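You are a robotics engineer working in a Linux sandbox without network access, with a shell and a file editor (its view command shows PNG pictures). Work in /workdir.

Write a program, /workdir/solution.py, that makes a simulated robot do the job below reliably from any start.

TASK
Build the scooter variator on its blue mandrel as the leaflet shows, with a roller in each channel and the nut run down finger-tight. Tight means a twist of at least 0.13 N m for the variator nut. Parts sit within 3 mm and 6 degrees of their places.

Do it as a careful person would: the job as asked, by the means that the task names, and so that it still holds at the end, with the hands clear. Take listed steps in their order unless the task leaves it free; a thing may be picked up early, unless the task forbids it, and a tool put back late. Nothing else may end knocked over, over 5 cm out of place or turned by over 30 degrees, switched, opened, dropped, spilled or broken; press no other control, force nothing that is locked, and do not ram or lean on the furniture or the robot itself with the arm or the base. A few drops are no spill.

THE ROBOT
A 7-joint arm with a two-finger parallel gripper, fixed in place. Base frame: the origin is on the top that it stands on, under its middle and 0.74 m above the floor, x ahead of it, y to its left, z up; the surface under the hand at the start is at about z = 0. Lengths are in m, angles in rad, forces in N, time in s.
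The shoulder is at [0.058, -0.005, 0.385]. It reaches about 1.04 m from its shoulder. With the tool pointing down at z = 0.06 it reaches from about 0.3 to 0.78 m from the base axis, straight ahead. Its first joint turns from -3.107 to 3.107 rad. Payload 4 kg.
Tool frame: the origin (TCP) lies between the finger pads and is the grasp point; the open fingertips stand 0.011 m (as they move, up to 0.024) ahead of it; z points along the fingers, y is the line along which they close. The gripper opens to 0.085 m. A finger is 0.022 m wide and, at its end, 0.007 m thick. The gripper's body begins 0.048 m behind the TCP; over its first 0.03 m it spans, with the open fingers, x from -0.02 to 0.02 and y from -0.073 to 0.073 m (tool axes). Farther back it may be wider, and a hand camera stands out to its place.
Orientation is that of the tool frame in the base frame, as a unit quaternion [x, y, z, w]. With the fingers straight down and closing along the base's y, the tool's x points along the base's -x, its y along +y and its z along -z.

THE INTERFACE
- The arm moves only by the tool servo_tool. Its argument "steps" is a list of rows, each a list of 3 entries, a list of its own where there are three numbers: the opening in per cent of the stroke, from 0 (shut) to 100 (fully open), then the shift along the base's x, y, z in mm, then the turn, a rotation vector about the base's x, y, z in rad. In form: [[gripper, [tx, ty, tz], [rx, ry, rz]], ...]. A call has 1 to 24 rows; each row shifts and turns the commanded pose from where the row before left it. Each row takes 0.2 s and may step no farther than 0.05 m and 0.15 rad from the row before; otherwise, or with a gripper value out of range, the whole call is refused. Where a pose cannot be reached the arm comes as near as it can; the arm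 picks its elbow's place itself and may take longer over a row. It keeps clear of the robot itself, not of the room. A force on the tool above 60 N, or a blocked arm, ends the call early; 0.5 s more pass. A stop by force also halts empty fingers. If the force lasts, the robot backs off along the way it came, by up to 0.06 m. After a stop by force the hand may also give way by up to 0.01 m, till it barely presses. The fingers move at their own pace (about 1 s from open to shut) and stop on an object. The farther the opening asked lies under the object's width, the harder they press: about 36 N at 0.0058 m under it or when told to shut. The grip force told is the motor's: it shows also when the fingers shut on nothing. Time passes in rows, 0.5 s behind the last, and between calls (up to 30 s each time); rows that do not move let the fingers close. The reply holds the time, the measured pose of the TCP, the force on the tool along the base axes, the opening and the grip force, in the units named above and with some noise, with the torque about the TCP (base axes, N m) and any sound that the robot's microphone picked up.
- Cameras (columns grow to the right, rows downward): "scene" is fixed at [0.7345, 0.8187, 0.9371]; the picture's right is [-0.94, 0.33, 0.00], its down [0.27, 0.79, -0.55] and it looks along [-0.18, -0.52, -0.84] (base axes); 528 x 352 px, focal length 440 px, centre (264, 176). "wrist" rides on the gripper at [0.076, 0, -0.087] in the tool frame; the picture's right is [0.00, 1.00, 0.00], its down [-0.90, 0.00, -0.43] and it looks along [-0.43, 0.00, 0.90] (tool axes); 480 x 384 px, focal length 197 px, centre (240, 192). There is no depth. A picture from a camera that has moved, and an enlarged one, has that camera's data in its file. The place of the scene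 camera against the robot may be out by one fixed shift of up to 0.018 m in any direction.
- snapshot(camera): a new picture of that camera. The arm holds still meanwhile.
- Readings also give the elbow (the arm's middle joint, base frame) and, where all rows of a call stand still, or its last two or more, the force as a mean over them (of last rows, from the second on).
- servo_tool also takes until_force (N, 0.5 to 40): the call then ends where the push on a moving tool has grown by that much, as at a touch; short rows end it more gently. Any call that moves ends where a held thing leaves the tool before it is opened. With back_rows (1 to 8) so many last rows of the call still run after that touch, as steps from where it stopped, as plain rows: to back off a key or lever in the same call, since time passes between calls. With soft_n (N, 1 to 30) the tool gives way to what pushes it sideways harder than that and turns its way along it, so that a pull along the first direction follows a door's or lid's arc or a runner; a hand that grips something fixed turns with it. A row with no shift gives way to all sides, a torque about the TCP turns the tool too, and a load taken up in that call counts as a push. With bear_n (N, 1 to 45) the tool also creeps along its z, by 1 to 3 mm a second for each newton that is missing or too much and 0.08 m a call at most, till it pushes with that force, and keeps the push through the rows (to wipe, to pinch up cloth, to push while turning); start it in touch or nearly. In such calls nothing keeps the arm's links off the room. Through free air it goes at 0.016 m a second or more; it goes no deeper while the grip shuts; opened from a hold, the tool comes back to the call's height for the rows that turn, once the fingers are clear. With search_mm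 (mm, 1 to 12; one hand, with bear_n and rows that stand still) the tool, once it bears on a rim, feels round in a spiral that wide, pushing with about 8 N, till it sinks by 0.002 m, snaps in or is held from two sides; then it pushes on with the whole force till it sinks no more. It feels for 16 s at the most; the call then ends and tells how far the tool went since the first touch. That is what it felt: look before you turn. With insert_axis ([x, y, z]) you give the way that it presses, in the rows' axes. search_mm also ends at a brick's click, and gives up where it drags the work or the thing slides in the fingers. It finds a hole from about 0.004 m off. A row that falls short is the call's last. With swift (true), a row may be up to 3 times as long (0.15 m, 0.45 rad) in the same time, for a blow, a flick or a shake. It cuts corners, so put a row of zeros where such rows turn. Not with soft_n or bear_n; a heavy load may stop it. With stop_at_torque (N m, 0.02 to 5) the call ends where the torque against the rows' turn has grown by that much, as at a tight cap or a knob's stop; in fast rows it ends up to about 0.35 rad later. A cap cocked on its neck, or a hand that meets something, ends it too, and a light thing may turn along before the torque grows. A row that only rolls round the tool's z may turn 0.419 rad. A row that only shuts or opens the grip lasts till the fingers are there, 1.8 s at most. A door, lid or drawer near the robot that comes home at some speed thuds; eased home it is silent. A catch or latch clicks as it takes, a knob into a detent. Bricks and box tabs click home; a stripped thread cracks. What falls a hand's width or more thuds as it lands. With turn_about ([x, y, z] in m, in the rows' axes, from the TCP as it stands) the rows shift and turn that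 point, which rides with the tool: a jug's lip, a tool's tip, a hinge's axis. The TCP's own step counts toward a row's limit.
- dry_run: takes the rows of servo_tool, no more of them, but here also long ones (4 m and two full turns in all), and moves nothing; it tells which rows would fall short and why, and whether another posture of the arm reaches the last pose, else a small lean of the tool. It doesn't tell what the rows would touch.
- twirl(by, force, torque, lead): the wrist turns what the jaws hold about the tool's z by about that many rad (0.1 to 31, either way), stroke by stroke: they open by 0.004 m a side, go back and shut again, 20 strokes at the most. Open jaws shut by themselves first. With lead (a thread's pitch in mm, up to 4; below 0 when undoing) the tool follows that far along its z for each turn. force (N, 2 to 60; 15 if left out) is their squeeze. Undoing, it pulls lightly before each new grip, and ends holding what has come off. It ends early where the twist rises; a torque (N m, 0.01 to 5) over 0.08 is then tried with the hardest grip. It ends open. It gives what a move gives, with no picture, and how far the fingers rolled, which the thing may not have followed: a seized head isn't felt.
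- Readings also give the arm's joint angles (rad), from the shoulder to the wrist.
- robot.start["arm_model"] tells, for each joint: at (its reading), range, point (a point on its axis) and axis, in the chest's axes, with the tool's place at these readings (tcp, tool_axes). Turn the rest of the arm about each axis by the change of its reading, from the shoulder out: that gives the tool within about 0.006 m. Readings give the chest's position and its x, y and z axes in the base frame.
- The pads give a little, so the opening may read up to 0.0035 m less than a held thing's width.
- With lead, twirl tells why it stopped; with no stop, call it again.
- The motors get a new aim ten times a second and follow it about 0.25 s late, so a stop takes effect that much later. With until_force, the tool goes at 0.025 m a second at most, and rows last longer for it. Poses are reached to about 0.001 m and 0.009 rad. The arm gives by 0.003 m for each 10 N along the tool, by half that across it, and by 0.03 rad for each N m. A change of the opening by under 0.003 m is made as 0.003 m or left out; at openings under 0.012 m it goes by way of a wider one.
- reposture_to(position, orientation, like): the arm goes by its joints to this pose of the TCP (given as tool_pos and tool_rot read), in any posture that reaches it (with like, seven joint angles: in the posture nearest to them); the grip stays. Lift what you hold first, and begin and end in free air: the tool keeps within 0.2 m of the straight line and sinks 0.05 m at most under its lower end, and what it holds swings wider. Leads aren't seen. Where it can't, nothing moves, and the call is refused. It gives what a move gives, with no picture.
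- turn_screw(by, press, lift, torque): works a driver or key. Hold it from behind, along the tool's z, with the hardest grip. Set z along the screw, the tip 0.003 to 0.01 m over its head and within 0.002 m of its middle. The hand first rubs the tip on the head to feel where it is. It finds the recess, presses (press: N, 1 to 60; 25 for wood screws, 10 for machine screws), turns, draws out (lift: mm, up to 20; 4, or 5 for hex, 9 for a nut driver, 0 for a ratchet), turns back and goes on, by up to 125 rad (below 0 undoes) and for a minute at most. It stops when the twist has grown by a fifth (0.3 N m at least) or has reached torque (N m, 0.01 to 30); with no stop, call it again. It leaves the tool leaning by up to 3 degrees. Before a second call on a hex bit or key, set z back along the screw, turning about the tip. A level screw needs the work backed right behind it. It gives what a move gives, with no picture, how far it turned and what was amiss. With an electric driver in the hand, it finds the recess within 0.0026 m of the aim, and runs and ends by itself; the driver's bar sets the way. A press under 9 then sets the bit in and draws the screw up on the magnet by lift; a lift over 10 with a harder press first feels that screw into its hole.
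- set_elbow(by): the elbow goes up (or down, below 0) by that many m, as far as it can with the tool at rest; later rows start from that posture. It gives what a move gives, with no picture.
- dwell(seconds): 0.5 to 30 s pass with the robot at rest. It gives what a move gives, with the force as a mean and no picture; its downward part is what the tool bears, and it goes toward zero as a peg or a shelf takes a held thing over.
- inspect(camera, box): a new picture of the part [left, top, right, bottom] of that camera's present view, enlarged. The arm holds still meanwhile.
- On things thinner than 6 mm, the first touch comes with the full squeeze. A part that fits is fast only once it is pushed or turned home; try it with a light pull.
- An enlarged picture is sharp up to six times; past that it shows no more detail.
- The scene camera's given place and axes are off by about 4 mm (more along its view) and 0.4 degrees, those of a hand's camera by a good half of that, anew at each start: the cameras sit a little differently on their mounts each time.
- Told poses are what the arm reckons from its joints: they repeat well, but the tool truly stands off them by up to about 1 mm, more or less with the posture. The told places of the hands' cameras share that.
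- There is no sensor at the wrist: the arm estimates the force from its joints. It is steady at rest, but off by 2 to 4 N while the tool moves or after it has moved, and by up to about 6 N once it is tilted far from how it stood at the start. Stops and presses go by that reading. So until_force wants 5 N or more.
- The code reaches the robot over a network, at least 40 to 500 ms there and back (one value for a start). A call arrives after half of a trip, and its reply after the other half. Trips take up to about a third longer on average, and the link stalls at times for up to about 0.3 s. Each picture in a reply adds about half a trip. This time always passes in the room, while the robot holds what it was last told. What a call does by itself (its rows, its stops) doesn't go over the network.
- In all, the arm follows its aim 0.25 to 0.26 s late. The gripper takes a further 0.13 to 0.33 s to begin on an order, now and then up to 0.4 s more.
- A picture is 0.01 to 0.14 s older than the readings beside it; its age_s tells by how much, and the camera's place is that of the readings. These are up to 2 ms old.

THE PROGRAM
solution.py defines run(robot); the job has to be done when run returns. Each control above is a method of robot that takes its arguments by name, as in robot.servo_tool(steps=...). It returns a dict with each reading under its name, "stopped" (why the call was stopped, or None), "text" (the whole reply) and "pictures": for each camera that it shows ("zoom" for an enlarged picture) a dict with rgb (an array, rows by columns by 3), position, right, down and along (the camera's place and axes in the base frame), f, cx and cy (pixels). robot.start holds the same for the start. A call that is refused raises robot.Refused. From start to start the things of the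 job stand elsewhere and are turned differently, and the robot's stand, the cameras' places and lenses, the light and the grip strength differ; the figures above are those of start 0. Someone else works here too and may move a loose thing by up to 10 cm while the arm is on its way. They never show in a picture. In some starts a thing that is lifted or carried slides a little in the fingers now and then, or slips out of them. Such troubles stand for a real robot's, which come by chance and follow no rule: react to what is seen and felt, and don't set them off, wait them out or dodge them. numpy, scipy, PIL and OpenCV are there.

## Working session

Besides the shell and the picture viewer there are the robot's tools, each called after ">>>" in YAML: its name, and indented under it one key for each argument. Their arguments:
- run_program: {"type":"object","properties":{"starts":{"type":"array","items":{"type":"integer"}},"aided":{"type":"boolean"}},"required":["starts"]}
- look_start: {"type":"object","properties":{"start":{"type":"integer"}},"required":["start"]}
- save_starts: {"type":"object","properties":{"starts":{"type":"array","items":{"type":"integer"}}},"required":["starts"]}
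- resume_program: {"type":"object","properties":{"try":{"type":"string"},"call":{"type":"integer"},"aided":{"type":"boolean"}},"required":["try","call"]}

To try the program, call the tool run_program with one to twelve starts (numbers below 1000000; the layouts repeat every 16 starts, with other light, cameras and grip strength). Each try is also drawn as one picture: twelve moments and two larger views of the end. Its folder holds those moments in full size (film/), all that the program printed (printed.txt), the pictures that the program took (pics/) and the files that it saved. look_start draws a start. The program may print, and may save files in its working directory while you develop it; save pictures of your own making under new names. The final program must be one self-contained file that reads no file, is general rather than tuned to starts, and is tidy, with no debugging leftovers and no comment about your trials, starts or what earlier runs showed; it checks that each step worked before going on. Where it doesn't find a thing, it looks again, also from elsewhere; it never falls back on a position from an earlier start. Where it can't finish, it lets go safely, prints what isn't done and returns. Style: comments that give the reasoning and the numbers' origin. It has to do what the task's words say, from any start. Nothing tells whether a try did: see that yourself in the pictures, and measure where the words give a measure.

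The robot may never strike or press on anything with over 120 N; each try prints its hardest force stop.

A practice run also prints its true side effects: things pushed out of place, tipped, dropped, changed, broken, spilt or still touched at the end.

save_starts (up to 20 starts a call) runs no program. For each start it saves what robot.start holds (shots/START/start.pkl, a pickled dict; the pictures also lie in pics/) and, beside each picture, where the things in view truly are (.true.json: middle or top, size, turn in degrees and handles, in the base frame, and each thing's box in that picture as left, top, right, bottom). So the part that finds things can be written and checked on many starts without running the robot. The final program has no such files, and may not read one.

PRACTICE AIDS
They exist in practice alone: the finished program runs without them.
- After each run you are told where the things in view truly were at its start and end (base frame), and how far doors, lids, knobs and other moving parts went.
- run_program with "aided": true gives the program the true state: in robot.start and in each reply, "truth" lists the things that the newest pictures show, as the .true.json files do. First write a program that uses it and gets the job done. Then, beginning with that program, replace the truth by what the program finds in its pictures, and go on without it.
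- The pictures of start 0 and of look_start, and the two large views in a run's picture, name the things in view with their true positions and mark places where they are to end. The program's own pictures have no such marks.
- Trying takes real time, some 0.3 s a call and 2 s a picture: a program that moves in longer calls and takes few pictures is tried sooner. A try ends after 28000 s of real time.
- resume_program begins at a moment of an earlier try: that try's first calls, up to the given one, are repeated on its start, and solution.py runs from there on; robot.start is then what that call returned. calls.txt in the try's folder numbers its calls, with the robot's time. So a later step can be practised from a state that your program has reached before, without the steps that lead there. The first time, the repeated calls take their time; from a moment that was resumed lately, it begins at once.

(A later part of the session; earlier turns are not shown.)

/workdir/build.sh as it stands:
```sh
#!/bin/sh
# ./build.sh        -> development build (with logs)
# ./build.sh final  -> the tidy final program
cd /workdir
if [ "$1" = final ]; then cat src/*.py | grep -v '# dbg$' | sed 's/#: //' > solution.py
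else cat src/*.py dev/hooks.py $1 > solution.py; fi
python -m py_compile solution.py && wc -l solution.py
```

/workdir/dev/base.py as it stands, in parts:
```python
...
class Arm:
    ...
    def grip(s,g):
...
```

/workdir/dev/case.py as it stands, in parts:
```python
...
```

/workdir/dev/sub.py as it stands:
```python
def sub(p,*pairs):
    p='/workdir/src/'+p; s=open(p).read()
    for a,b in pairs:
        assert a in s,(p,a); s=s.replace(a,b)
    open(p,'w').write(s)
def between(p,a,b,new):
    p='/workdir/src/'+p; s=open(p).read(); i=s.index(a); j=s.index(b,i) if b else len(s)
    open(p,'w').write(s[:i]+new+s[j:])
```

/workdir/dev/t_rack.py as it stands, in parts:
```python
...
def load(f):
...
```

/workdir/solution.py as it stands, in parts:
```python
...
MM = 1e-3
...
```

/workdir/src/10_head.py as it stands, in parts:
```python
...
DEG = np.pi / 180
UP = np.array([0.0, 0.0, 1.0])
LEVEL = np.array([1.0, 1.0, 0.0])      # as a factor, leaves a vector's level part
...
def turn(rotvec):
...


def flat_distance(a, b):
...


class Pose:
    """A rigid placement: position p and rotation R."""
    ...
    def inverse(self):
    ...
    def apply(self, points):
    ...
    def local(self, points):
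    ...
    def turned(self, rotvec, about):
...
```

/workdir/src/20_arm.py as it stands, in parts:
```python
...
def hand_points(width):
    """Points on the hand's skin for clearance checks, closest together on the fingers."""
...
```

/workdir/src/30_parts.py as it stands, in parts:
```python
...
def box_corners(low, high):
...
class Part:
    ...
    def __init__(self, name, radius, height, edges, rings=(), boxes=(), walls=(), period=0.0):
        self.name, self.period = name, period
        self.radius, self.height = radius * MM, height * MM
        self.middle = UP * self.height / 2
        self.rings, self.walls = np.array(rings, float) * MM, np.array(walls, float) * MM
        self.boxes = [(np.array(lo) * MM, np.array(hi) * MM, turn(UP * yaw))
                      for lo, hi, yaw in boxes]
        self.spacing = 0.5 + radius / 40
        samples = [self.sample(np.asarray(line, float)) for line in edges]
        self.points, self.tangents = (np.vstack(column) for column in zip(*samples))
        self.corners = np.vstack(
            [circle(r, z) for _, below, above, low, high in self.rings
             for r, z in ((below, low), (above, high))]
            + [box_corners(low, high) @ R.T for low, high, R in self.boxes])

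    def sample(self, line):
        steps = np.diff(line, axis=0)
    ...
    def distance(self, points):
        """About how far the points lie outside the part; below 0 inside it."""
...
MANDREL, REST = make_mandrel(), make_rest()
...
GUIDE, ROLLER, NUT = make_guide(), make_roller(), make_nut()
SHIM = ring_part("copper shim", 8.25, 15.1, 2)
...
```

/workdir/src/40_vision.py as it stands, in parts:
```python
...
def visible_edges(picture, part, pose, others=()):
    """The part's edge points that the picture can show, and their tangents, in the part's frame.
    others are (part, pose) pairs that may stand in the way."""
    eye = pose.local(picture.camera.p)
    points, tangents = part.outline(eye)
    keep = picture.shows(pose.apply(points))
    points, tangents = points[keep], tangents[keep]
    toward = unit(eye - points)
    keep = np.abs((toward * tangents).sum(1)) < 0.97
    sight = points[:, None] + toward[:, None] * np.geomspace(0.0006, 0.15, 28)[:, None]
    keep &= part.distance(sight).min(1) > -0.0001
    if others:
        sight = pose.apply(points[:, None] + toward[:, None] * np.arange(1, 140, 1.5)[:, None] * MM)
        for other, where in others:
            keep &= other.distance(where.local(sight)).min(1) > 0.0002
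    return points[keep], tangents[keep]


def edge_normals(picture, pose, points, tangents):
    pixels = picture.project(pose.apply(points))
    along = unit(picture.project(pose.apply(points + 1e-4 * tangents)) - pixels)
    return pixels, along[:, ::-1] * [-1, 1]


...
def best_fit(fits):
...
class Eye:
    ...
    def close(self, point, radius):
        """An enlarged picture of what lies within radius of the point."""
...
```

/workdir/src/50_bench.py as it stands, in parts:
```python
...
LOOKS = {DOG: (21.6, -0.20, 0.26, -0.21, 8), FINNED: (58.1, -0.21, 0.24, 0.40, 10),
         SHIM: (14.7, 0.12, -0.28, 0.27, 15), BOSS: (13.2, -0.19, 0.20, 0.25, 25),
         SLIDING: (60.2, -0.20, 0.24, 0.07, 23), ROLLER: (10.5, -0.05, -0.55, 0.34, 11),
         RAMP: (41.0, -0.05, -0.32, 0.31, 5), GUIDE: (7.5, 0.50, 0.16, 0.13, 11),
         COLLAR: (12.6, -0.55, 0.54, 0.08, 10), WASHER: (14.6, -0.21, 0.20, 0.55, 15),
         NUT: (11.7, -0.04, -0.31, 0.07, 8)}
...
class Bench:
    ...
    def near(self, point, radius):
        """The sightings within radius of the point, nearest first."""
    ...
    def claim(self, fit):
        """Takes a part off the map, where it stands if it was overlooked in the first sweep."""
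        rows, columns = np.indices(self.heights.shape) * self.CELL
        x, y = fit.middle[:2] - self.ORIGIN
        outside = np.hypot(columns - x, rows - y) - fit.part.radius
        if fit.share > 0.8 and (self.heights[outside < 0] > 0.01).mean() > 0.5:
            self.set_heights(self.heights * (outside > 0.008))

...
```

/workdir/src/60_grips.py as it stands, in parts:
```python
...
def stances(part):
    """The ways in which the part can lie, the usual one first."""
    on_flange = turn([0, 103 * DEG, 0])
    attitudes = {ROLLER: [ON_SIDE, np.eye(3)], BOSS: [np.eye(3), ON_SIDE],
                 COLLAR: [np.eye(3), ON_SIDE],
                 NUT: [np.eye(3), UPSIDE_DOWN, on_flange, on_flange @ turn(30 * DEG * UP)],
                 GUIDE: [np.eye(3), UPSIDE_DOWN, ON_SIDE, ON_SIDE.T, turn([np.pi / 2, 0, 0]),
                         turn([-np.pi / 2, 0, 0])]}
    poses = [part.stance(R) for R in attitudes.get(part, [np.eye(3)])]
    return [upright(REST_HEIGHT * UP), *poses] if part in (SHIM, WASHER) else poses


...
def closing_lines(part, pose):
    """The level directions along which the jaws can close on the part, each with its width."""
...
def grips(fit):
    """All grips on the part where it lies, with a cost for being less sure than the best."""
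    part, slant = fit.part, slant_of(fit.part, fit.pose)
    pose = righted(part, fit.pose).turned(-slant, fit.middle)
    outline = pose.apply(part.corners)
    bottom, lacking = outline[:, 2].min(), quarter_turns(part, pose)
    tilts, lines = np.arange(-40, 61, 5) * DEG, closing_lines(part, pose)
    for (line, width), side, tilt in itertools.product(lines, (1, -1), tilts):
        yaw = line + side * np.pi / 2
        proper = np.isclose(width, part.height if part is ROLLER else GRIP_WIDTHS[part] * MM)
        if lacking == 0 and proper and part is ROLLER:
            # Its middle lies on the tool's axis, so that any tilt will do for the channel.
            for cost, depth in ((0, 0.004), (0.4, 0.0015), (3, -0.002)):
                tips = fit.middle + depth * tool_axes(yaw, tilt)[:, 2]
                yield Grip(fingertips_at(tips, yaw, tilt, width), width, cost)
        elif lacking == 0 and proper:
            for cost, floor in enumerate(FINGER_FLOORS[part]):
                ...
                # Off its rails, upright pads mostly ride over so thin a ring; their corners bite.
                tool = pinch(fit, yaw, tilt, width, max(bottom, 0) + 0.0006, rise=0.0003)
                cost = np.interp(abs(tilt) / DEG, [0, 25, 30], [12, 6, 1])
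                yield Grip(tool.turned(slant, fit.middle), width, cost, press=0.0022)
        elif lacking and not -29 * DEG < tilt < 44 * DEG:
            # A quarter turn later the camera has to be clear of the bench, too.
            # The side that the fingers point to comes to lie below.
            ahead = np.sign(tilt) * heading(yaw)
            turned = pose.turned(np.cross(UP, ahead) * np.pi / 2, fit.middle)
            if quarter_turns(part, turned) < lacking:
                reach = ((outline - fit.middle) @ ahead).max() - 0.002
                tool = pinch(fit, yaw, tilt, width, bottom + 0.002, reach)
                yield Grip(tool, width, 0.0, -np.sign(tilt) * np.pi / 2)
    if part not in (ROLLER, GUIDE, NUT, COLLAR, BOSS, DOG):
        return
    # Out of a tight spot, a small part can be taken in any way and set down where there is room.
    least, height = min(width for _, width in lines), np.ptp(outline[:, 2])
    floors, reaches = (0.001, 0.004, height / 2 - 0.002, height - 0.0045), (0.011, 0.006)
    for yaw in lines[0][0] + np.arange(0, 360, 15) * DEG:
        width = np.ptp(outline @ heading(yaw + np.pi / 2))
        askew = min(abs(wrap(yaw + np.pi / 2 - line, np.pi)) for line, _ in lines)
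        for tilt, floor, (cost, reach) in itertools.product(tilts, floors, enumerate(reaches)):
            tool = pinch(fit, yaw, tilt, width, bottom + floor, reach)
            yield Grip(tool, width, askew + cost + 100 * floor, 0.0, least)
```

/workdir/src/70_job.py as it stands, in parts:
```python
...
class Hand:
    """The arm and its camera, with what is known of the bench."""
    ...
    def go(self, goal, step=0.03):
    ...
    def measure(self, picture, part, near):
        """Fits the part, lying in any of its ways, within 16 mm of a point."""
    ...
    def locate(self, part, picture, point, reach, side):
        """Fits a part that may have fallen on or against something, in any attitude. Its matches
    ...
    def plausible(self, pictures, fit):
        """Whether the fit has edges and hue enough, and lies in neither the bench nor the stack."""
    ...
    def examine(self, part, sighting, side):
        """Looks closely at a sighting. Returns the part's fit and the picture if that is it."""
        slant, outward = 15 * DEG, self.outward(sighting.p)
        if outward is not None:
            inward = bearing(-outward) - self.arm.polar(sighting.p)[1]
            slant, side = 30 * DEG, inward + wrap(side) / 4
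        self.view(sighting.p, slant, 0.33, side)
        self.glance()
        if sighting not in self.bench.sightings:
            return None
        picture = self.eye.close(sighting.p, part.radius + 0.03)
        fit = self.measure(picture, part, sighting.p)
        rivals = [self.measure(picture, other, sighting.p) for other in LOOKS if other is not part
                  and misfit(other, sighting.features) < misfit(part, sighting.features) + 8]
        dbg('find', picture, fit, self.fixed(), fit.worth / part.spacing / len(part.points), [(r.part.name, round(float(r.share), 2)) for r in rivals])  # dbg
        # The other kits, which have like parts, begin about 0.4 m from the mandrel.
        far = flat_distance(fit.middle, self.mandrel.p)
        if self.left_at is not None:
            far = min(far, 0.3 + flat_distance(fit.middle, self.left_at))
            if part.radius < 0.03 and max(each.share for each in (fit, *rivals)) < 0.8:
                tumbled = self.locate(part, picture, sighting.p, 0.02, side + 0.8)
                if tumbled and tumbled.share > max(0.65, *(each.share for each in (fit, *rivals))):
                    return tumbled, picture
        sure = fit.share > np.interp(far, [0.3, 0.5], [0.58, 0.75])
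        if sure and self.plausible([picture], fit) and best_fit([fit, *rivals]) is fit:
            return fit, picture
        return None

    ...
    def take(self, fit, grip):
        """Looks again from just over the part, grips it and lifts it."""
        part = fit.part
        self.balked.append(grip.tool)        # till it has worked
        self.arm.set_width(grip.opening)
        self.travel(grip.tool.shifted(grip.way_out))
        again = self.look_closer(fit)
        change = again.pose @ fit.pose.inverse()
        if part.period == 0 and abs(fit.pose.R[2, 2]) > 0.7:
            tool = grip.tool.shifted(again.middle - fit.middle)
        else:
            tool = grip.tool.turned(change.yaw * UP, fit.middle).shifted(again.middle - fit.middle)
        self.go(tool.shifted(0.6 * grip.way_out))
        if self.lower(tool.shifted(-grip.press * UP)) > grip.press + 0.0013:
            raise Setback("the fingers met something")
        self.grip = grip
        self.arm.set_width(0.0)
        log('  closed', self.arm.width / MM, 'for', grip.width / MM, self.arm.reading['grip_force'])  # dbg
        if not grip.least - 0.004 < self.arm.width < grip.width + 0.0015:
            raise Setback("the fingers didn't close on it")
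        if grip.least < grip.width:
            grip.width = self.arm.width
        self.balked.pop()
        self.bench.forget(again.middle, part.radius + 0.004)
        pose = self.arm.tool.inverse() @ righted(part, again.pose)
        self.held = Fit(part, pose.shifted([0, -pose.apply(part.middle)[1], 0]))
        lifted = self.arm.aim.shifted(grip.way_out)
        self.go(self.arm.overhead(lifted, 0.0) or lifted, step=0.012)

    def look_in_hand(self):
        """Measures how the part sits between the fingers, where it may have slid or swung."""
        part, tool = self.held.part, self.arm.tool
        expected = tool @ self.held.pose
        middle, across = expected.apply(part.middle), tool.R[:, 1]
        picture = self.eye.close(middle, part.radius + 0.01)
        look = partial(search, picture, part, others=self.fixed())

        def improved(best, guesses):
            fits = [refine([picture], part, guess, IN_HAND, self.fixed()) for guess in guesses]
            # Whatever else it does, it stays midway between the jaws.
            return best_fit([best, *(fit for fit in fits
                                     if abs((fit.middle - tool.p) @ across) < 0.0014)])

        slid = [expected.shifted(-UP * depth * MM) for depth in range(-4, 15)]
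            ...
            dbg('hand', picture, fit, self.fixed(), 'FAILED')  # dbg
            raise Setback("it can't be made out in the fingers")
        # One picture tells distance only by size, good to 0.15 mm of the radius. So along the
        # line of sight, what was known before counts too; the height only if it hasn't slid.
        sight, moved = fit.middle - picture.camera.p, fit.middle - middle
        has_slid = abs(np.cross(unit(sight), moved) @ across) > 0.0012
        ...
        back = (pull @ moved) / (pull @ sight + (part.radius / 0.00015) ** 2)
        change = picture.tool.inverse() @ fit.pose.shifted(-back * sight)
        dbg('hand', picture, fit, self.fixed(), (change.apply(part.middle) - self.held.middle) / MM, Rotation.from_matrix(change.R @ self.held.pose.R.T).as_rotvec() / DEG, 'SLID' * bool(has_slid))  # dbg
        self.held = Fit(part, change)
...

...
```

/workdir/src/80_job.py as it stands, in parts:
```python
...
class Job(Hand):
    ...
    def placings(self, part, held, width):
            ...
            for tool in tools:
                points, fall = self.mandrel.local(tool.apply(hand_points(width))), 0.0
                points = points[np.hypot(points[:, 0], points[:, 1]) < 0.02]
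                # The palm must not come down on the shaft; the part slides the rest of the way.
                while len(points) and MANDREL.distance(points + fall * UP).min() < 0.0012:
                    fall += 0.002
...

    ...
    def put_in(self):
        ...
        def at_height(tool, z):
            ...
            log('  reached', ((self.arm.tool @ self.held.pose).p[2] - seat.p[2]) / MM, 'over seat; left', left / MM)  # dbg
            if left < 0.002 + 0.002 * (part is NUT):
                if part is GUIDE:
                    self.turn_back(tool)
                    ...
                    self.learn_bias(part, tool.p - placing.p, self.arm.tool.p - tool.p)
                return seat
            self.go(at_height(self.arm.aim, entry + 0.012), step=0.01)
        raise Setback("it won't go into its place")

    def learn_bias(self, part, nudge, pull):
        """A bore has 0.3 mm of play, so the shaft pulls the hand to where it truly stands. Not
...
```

View /tmp/m.png

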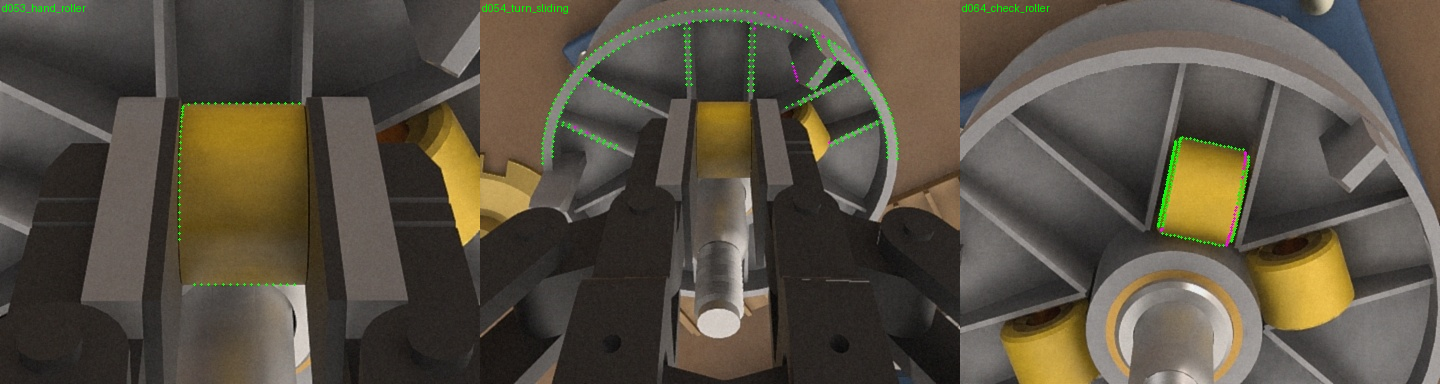

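```bash
cd /workdir/dev && cat > ed.py <<'E'
from sub import *
sub('50_bench.py',
('''        if fit.share > 0.8 and (self.heights[outside < 0] > 0.01).mean() > 0.5:
''','''        whole = fit.share > 0.8 or fit.part.radius < 0.03     # a disc may lie half under a leaflet
        if whole and (self.heights[outside < 0] > 0.01).mean() > 0.5:
'''))
sub('60_grips.py',
('''    on_flange = turn([0, 103 * DEG, 0])
''','''    on_flange = turn([0, 103 * DEG, 0])
    # A guide also rests on the edges of its head and foot together, with the head raised.
    tipped = [turn(np.multiply(axis, DEG)) for axis in ([0, -66, 0], [60, 0, 0], [-60, 0, 0])]
'''),
('''                         turn([-np.pi / 2, 0, 0])]}
''','''                         turn([-np.pi / 2, 0, 0]), *tipped]}
'''),
('''    tilts, lines = np.arange(-40, 61, 5) * DEG, closing_lines(part, pose)
''','''    tilts, lines = np.arange(-40, 61, 5) * DEG, closing_lines(part, pose)
    quarter = np.pi / 2 if part is ROLLER else min(pose.lean, np.pi / 2)
'''),
('''pose.turned(np.cross(UP, ahead) * np.pi / 2, fit.middle)''','''pose.turned(np.cross(UP, ahead) * quarter, fit.middle)'''),
('''-np.sign(tilt) * np.pi / 2)
''','''-np.sign(tilt) * quarter)
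'''),
('''    floors, reaches = (0.001, 0.004, height / 2 - 0.002, height - 0.0045), (0.011, 0.006)
''','''    floors, reaches = [0.001, 0.004, height / 2 - 0.002], (0.011, 0.006)
    if part is GUIDE or abs(pose.R[2, 2]) > 0.7:     # the pads would ride over a round top
        floors.append(height - 0.0045)
'''))
sub('70_job.py',
('''        if self.left_at is not None:
            far = min(far, 0.3 + flat_distance(fit.middle, self.left_at))
            if part.radius < 0.03 and max(each.share for each in (fit, *rivals)) < 0.8:
                tumbled = self.locate(part, picture, sighting.p, 0.02, side + 0.8)
                if tumbled and tumbled.share > max(0.65, *(each.share for each in (fit, *rivals))):
                    return tumbled, picture
        sure = fit.share > np.interp(far, [0.3, 0.5], [0.58, 0.75])
        if sure and self.plausible([picture], fit) and best_fit([fit, *rivals]) is fit:
''','''        if self.left_at is not None:
            far = min(far, 0.3 + flat_distance(fit.middle, self.left_at))
        enough = np.interp(far, [0.3, 0.5], [0.58, 0.75])
        best = max(each.share for each in (fit, *rivals))
        if (self.left_at is not None or sighting.setbacks) and part.radius < 0.03 and best < 0.8:
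            tumbled = self.locate(part, picture, sighting.p, 0.02, side + 0.8)
            if tumbled and tumbled.share > max(0.65, enough, best):
                return tumbled, picture
        if fit.share > enough and self.plausible([picture], fit) and best_fit([fit, *rivals]) is fit:
'''),
('''        self.balked.append(grip.tool)        # till it has worked
''','''        # Till it has worked, this counts against the grip and against the view of the part.
        self.balked.append(grip.tool)
        for sighting in self.bench.near(fit.middle, part.radius + 0.004):
            sighting.setbacks += 1
'''),
('''        part, tool = self.held.part, self.arm.tool
        expected = tool @ self.held.pose
        middle, across = expected.apply(part.middle), tool.R[:, 1]
        picture = self.eye.close(middle, part.radius + 0.01)
''','''        part = self.held.part
        picture = self.eye.close(self.arm.tool.apply(self.held.middle), part.radius + 0.01)
        tool, expected = picture.tool, picture.tool @ self.held.pose
        middle, across = expected.apply(part.middle), tool.R[:, 1]
'''),
('''change = picture.tool.inverse() @''','''change = tool.inverse() @'''))
sub('80_job.py',
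('''                points, fall = self.mandrel.local(tool.apply(hand_points(width))), 0.0
                points = points[np.hypot(points[:, 0], points[:, 1]) < 0.02]
                # The palm must not come down on the shaft; the part slides the rest of the way.
''','''                points = self.mandrel.local(tool.apply(hand_points(width)))
                points = points[np.hypot(points[:, 0], points[:, 1]) < 0.02]
                # The palm must not come down on the shaft, nor the fingers on the hub under the
                # shim, which is as wide as that. The part slides the rest of the way.
                fall = 0.008 * (part is SHIM)
'''),
('''            if left < 0.002 + 0.002 * (part is NUT):
''','''            if left < (0.004 if on_shaft else 0.002):
'''),
('''                return seat
            self.go(at_height(self.arm.aim, entry + 0.012), step=0.01)
''','''                return seat
            if part is ROLLER:       # a rib's flat top doesn't pull: the miss is the arm's own
                nudge = (tool.p - self.arm.tool.p) * LEVEL
            self.go(at_height(self.arm.aim, entry + 0.012), step=0.01)
'''))
E
python ed.py && cd .. && ./build.sh && cat src/*.py | grep -v '# dbg$' | sed 's/#: //' | awk 'length>100'
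cat > /tmp/t2.py <<'E'
import sys,pickle,glob,time; sys.path.insert(0,'/workdir/dev'); sys.path.insert(0,'/workdir')
from t_rack import *
P={p.name:p for p in [*LOOKS,MANDREL]}
fs=sorted(glob.glob('runs/041_start163/d*_find_slide.pkl'))[:8]+sorted(glob.glob('runs/037_start14[0-3]/d*_find_slide.pkl'))
for f in fs:
    pic=load(f); d=pickle.load(open(f,'rb')); pose=Pose(*d['fit'][1:])
    others=[(P[n],Pose(p,R)) for n,p,R in d['others']]
    h=Hand.__new__(Hand); h.mandrel=others[0][1]; h.built=others[1:]
    t=time.time(); fit=h.measure(pic,GUIDE,pose.apply(GUIDE.middle))
    g=[x for x in grips(fit) if x.turn_over]
    print(f[9:27],round(fit.share,2),round(fit.pose.lean/DEG),'was',round(pose.lean/DEG),len(g),sorted({round(x.turn_over/DEG) for x in g}),round(time.time()-t,1))
E
python /tmp/t2.py
```

```text
2353 solution.py
        if fit.share > enough and self.plausible([picture], fit) and best_fit([fit, *rivals]) is fit:
Still running in the background as job /tmp/bash_jobs.1000/a50ca5f4b281 (pid 4190).
```

```bash
cat /tmp/bash_jobs.1000/a50ca5f4b281/stdout /tmp/bash_jobs.1000/a50ca5f4b281/stderr; top -bn1 | head -12
```

```text
2353 solution.py
        if fit.share > enough and self.plausible([picture], fit) and best_fit([fit, *rivals]) is fit:
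top - 20:54:02 up  2:12,  0 users,  load average: 1.13, 1.01, 2.15
Tasks: 82 total, 2 running, 80 sleep, 0 d-sleep, 0 stopped, 0 zombie
%Cpu(s): 47.6 us,  2.4 sy,  0.0 ni, 50.0 id,  0.0 wa,  0.0 hi,  0.0 si,  0.0 st 
MiB Mem :   3984.7 total,   3575.6 free,    426.3 used,    213.5 buff/cache     
MiB Swap:      0.0 total,      0.0 free,      0.0 used.   3558.4 avail Mem 

  PID USER      PR  NI    VIRT    RES    SHR S  %CPU  %MEM     TIME+ COMMAND
 4203 agent     20   0  602812 134560  55656 R  99.2   3.3  10:26.05 python3.13
    1 root      10 -10   65128  12968   9900 S   0.0   0.3   0:45.02 process_a+
    2 root      20   0       0      0      0 S   0.0   0.0   0:00.00 kthreadd
    3 root      20   0       0      0      0 S   0.0   0.0   0:00.00 pool_work+
    4 root       0 -20       0      0      0 I   0.0   0.0   0:00.00 kworker/R+
```

```bash
kill -- -$(cat /tmp/bash_jobs.1000/a50ca5f4b281/pid); cd /workdir/dev && cat > ed.py <<'E'
from sub import *
sub('30_parts.py',
('''            + [box_corners(low, high) @ R.T for low, high, R in self.boxes])
''','''            + [box_corners(low, high) @ R.T for low, high, R in self.boxes])
        self.extent = np.linalg.norm(self.corners - self.middle, axis=1).max()
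'''))
sub('40_vision.py',
('''    if others:
        sight = pose.apply(points[:, None] + toward[:, None] * np.arange(1, 140, 1.5)[:, None] * MM)
        for other, where in others:
            keep &= other.distance(where.local(sight)).min(1) > 0.0002
    return points[keep], tangents[keep]
''','''    for other, where in others:
        # Only lines of sight that pass through the ball round the other part are followed.
        inside = pose.inverse() @ where
        miss = np.linalg.norm(np.cross(inside.apply(other.middle) - points, toward), axis=1)
        near = keep & (miss < other.extent + 0.001)
        if near.any():
            sight = points[near, None] + toward[near, None] * np.arange(1, 140, 1.5)[:, None] * MM
            keep[near] = other.distance(inside.local(sight)).min(1) > 0.0002
    return points[keep], tangents[keep]
'''))
sub('70_job.py',
('''        if fit.share > enough and self.plausible([picture], fit) and best_fit([fit, *rivals]) is fit:
            return fit, picture
        return None
''','''        sure = fit.share > enough and best_fit([fit, *rivals]) is fit
        return (fit, picture) if sure and self.plausible([picture], fit) else None
'''))
E
python ed.py && cd .. && cp solution.py /tmp/old_solution.py && ./build.sh && cat src/*.py | grep -v '# dbg$' | sed 's/#: //' | awk 'length>100'
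cat > /tmp/t3.py <<'E'
import sys,pickle,glob,time; sys.path.insert(0,'/workdir/dev'); sys.path.insert(0,'/workdir'); sys.path.insert(0,'/tmp')
from t_rack import *
import old_solution as O
P={p.name:p for p in [*LOOKS,MANDREL,REST]}
bad=n=0; ta=tb=0
for f in sorted(glob.glob('runs/041_start160/d*.pkl'))[11:]:
    pic=load(f); d=pickle.load(open(f,'rb')); pose=Pose(*d['fit'][1:]); part=P[d['fit'][0]]
    others=[(P[n],Pose(p,R)) for n,p,R in d['others']]
    t=time.time(); a=visible_edges(pic,part,pose,others)[0]; ta+=time.time()-t
    t=time.time(); b=O.visible_edges(pic,part,pose,others)[0]; tb+=time.time()-t
    n+=1; bad+= a.shape!=b.shape
print(n,bad,ta,tb)
E
python /tmp/t3.py; timeout 500 python -u /tmp/t2.py
```

```text
2357 solution.py
112 0 2.7620694637298584 9.96938180923462
start163/d011_find 0.93 0 was 0 0 [] 3.8
start163/d095_find 0.94 0 was 0 0 [] 3.0
start163/d103_find 0.91 0 was 0 0 [] 2.9
start163/d111_find 0.86 66 was 90 7 [-66, 66] 2.9
start163/d113_find 0.85 66 was 90 7 [-66, 66] 3.0
start163/d115_find 0.84 66 was 90 7 [-66, 66] 3.2
start163/d117_find 0.85 66 was 90 7 [-66, 66] 3.2
start163/d119_find 0.85 66 was 90 7 [-66, 66] 3.2
start140/d083_find 0.79 0 was 0 0 [] 3.0
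start140/d091_find 0.93 0 was 0 0 [] 2.9
start140/d093_find 0.92 0 was 0 0 [] 3.0
start140/d101_find 0.88 66 was 90 7 [-66, 66] 3.0
start140/d103_find 0.89 66 was 90 7 [-66, 66] 3.2
start140/d107_find 0.86 0 was 0 0 [] 3.1
start141/d090_find 0.84 0 was 0 0 [] 3.2
start141/d098_find 0.84 0 was 0 0 [] 3.0
start141/d106_find 0.89 0 was 0 0 [] 3.0
start142/d081_find 0.86 0 was 0 0 [] 3.0
start142/d089_find 0.94 0 was 0 0 [] 3.0
start142/d097_find 0.88 0 was 0 0 [] 3.0
start143/d091_find 0.86 0 was 0 0 [] 3.0
start143/d099_find 0.9 0 was 0 0 [] 3.0
start143/d107_find 0.89 0 was 0 0 [] 2.9
```

```bash
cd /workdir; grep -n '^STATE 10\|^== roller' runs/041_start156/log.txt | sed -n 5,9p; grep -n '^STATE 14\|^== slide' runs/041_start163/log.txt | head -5
```

```text
381:== roller 0 t 704
415:STATE 10 call 453 told 75.82 0.13 -86.79
416:== roller 0 t 765
430:== roller 1 t 809
444:== roller 2 t 847
600:== slide guide 0 t 1025
639:== slide guide 0 t 1134
678:STATE 14 call 717 told 75.75 -0.06 -86.86
679:== slide guide 0 t 1235
690:== slide guide 1 t 1290
```

```bash
cd /workdir && python dev/case.py 041_start156 '^== roller 0 t 765' 1; python dev/case.py 041_start163 '^== slide guide 0 t 1235' 0
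```

```text
041_start156 call 451 t 765.1
041_start163 call 717 t 1235.3
```

>>> resume_program:
  try: "041_start156"
  call: 451

```text
start 156: the program ran to its end; ended at 830 s after 35 calls; force stops 0; side effects: none; picture: runs/042_start156/film.png
truly, at the start (base frame, m): starter dog middle [0.095, 0.624, 0.005], turned 75.0 degrees; finned drive face middle [0.233, 0.798, 0.016], turned -92.0 degrees; copper shim middle [0.198, 0.409, 0.015], turned -84.0 degrees; long drive boss middle [0.116, 0.707, 0.018], turned 158.0 degrees; sliding face middle [0.408, 0.774, 0.021], turned -112.0 degrees; roller weight middle [0.457, 0.402, 0.01], turned 52.0 degrees; roller weight middle [0.177, 0.601, 0.01], turned -18.0 degrees; roller weight middle [0.445, 0.479, 0.015], turned -2.0 degrees; roller weight middle [0.359, 0.599, 0.01], turned -142.0 degrees; roller weight middle [0.247, 0.222, 0.01], turned -138.0 degrees; roller weight middle [0.198, 0.558, 0.01], turned 24.0 degrees; ramp plate middle [0.325, 0.395, 0.009], turned -125.0 degrees; slide guide middle [0.117, 0.346, 0.008], turned 145.0 degrees; slide guide middle [0.107, 0.409, 0.008], turned -146.0 degrees; slide guide middle [0.378, 0.247, 0.008], turned -54.0 degrees; spacer collar middle [0.308, 0.277, 0.006], turned -163.0 degrees
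truly, at the end (base frame, m): finned drive face middle [0.295, 0.55, 0.05], turned -105.0 degrees; long drive boss middle [0.295, 0.55, 0.085], turned 150.0 degrees; sliding face middle [0.295, 0.551, 0.088], turned -90.0 degrees; roller weight middle [0.318, 0.537, 0.088], turned 150.0 degrees; roller weight middle [0.294, 0.578, 0.088], turned -90.0 degrees; roller weight middle [0.295, 0.523, 0.088], turned -90.0 degrees; roller weight middle [0.318, 0.564, 0.088], turned -150.0 degrees; roller weight middle [0.271, 0.537, 0.088], turned -150.0 degrees; roller weight middle [0.271, 0.564, 0.088], turned 150.0 degrees; ramp plate middle [0.325, 0.395, 0.009], turned -125.0 degrees; slide guide middle [0.117, 0.346, 0.008], turned 145.0 degrees; slide guide middle [0.107, 0.409, 0.008], turned -146.0 degrees; slide guide middle [0.378, 0.247, 0.008], turned -54.0 degrees; spacer collar middle [0.308, 0.277, 0.006], turned -163.0 degrees; steel washer middle [0.204, 0.35, 0.015], turned -84.0 degrees; variator nut middle [0.476, 0.214, 0.007], turned -57.0 degrees
The variator is built and its nut is tight.
```

>>> resume_program:
  try: "041_start163"
  call: 717

```text
start 163: the program ran to its end; ended at 1749 s after 202 calls; force stops 0; side effects: none; picture: runs/043_start163/film.png
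truly, at the start (base frame, m): starter dog middle [0.382, 0.25, 0.005], turned -105.0 degrees; finned drive face middle [0.655, 0.483, 0.016], turned -158.0 degrees; copper shim middle [0.499, 0.18, 0.015], turned -133.0 degrees; long drive boss middle [0.69, 0.314, 0.018], turned 119.0 degrees; sliding face middle [0.862, 0.308, 0.021], turned -124.0 degrees; roller weight middle [0.55, 0.246, 0.01], turned -59.0 degrees; roller weight middle [0.619, 0.363, 0.01], turned 110.0 degrees; roller weight middle [0.729, 0.206, 0.01], turned 56.0 degrees; roller weight middle [0.445, -0.075, 0.01], turned -4.0 degrees; roller weight middle [0.55, -0.11, 0.01], turned 43.0 degrees; roller weight middle [0.665, 0.147, 0.01], turned 140.0 degrees; ramp plate middle [0.532, 0.035, 0.009], turned -70.0 degrees; slide guide middle [0.6, 0.261, 0.008], turned -32.0 degrees; slide guide middle [0.54, -0.159, 0.008], turned 150.0 degrees; slide guide middle [0.36, 0.111, 0.008], turned -46.0 degrees; spacer collar middle [0.506, 0.398, 0.006], turned 154.0 degrees
truly, at the end (base frame, m): finned drive face middle [0.633, 0.216, 0.05], turned -169.0 degrees; sliding face middle [0.634, 0.215, 0.088], turned -135.0 degrees; ramp plate middle [0.633, 0.215, 0.106], turned -14.0 degrees; slide guide middle [0.588, 0.203, 0.102], turned -165.0 degrees; slide guide middle [0.645, 0.261, 0.102], turned 76.0 degrees; slide guide middle [0.667, 0.183, 0.102], turned -44.0 degrees; spacer collar middle [0.633, 0.215, 0.121], turned 134.0 degrees; steel washer middle [0.634, 0.216, 0.128], turned -167.0 degrees; variator nut middle [0.633, 0.216, 0.136], turned 137.0 degrees; shim rest middle [0.479, 0.158, 0.007], turned -133.0 degrees; roller holder middle [0.735, 0.12, 0.004],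 turned -135.0 degrees; variator leaflet middle [0.883, 0.054, 0.133], turned -138.0 degrees
The variator is built and its nut is tight.
```

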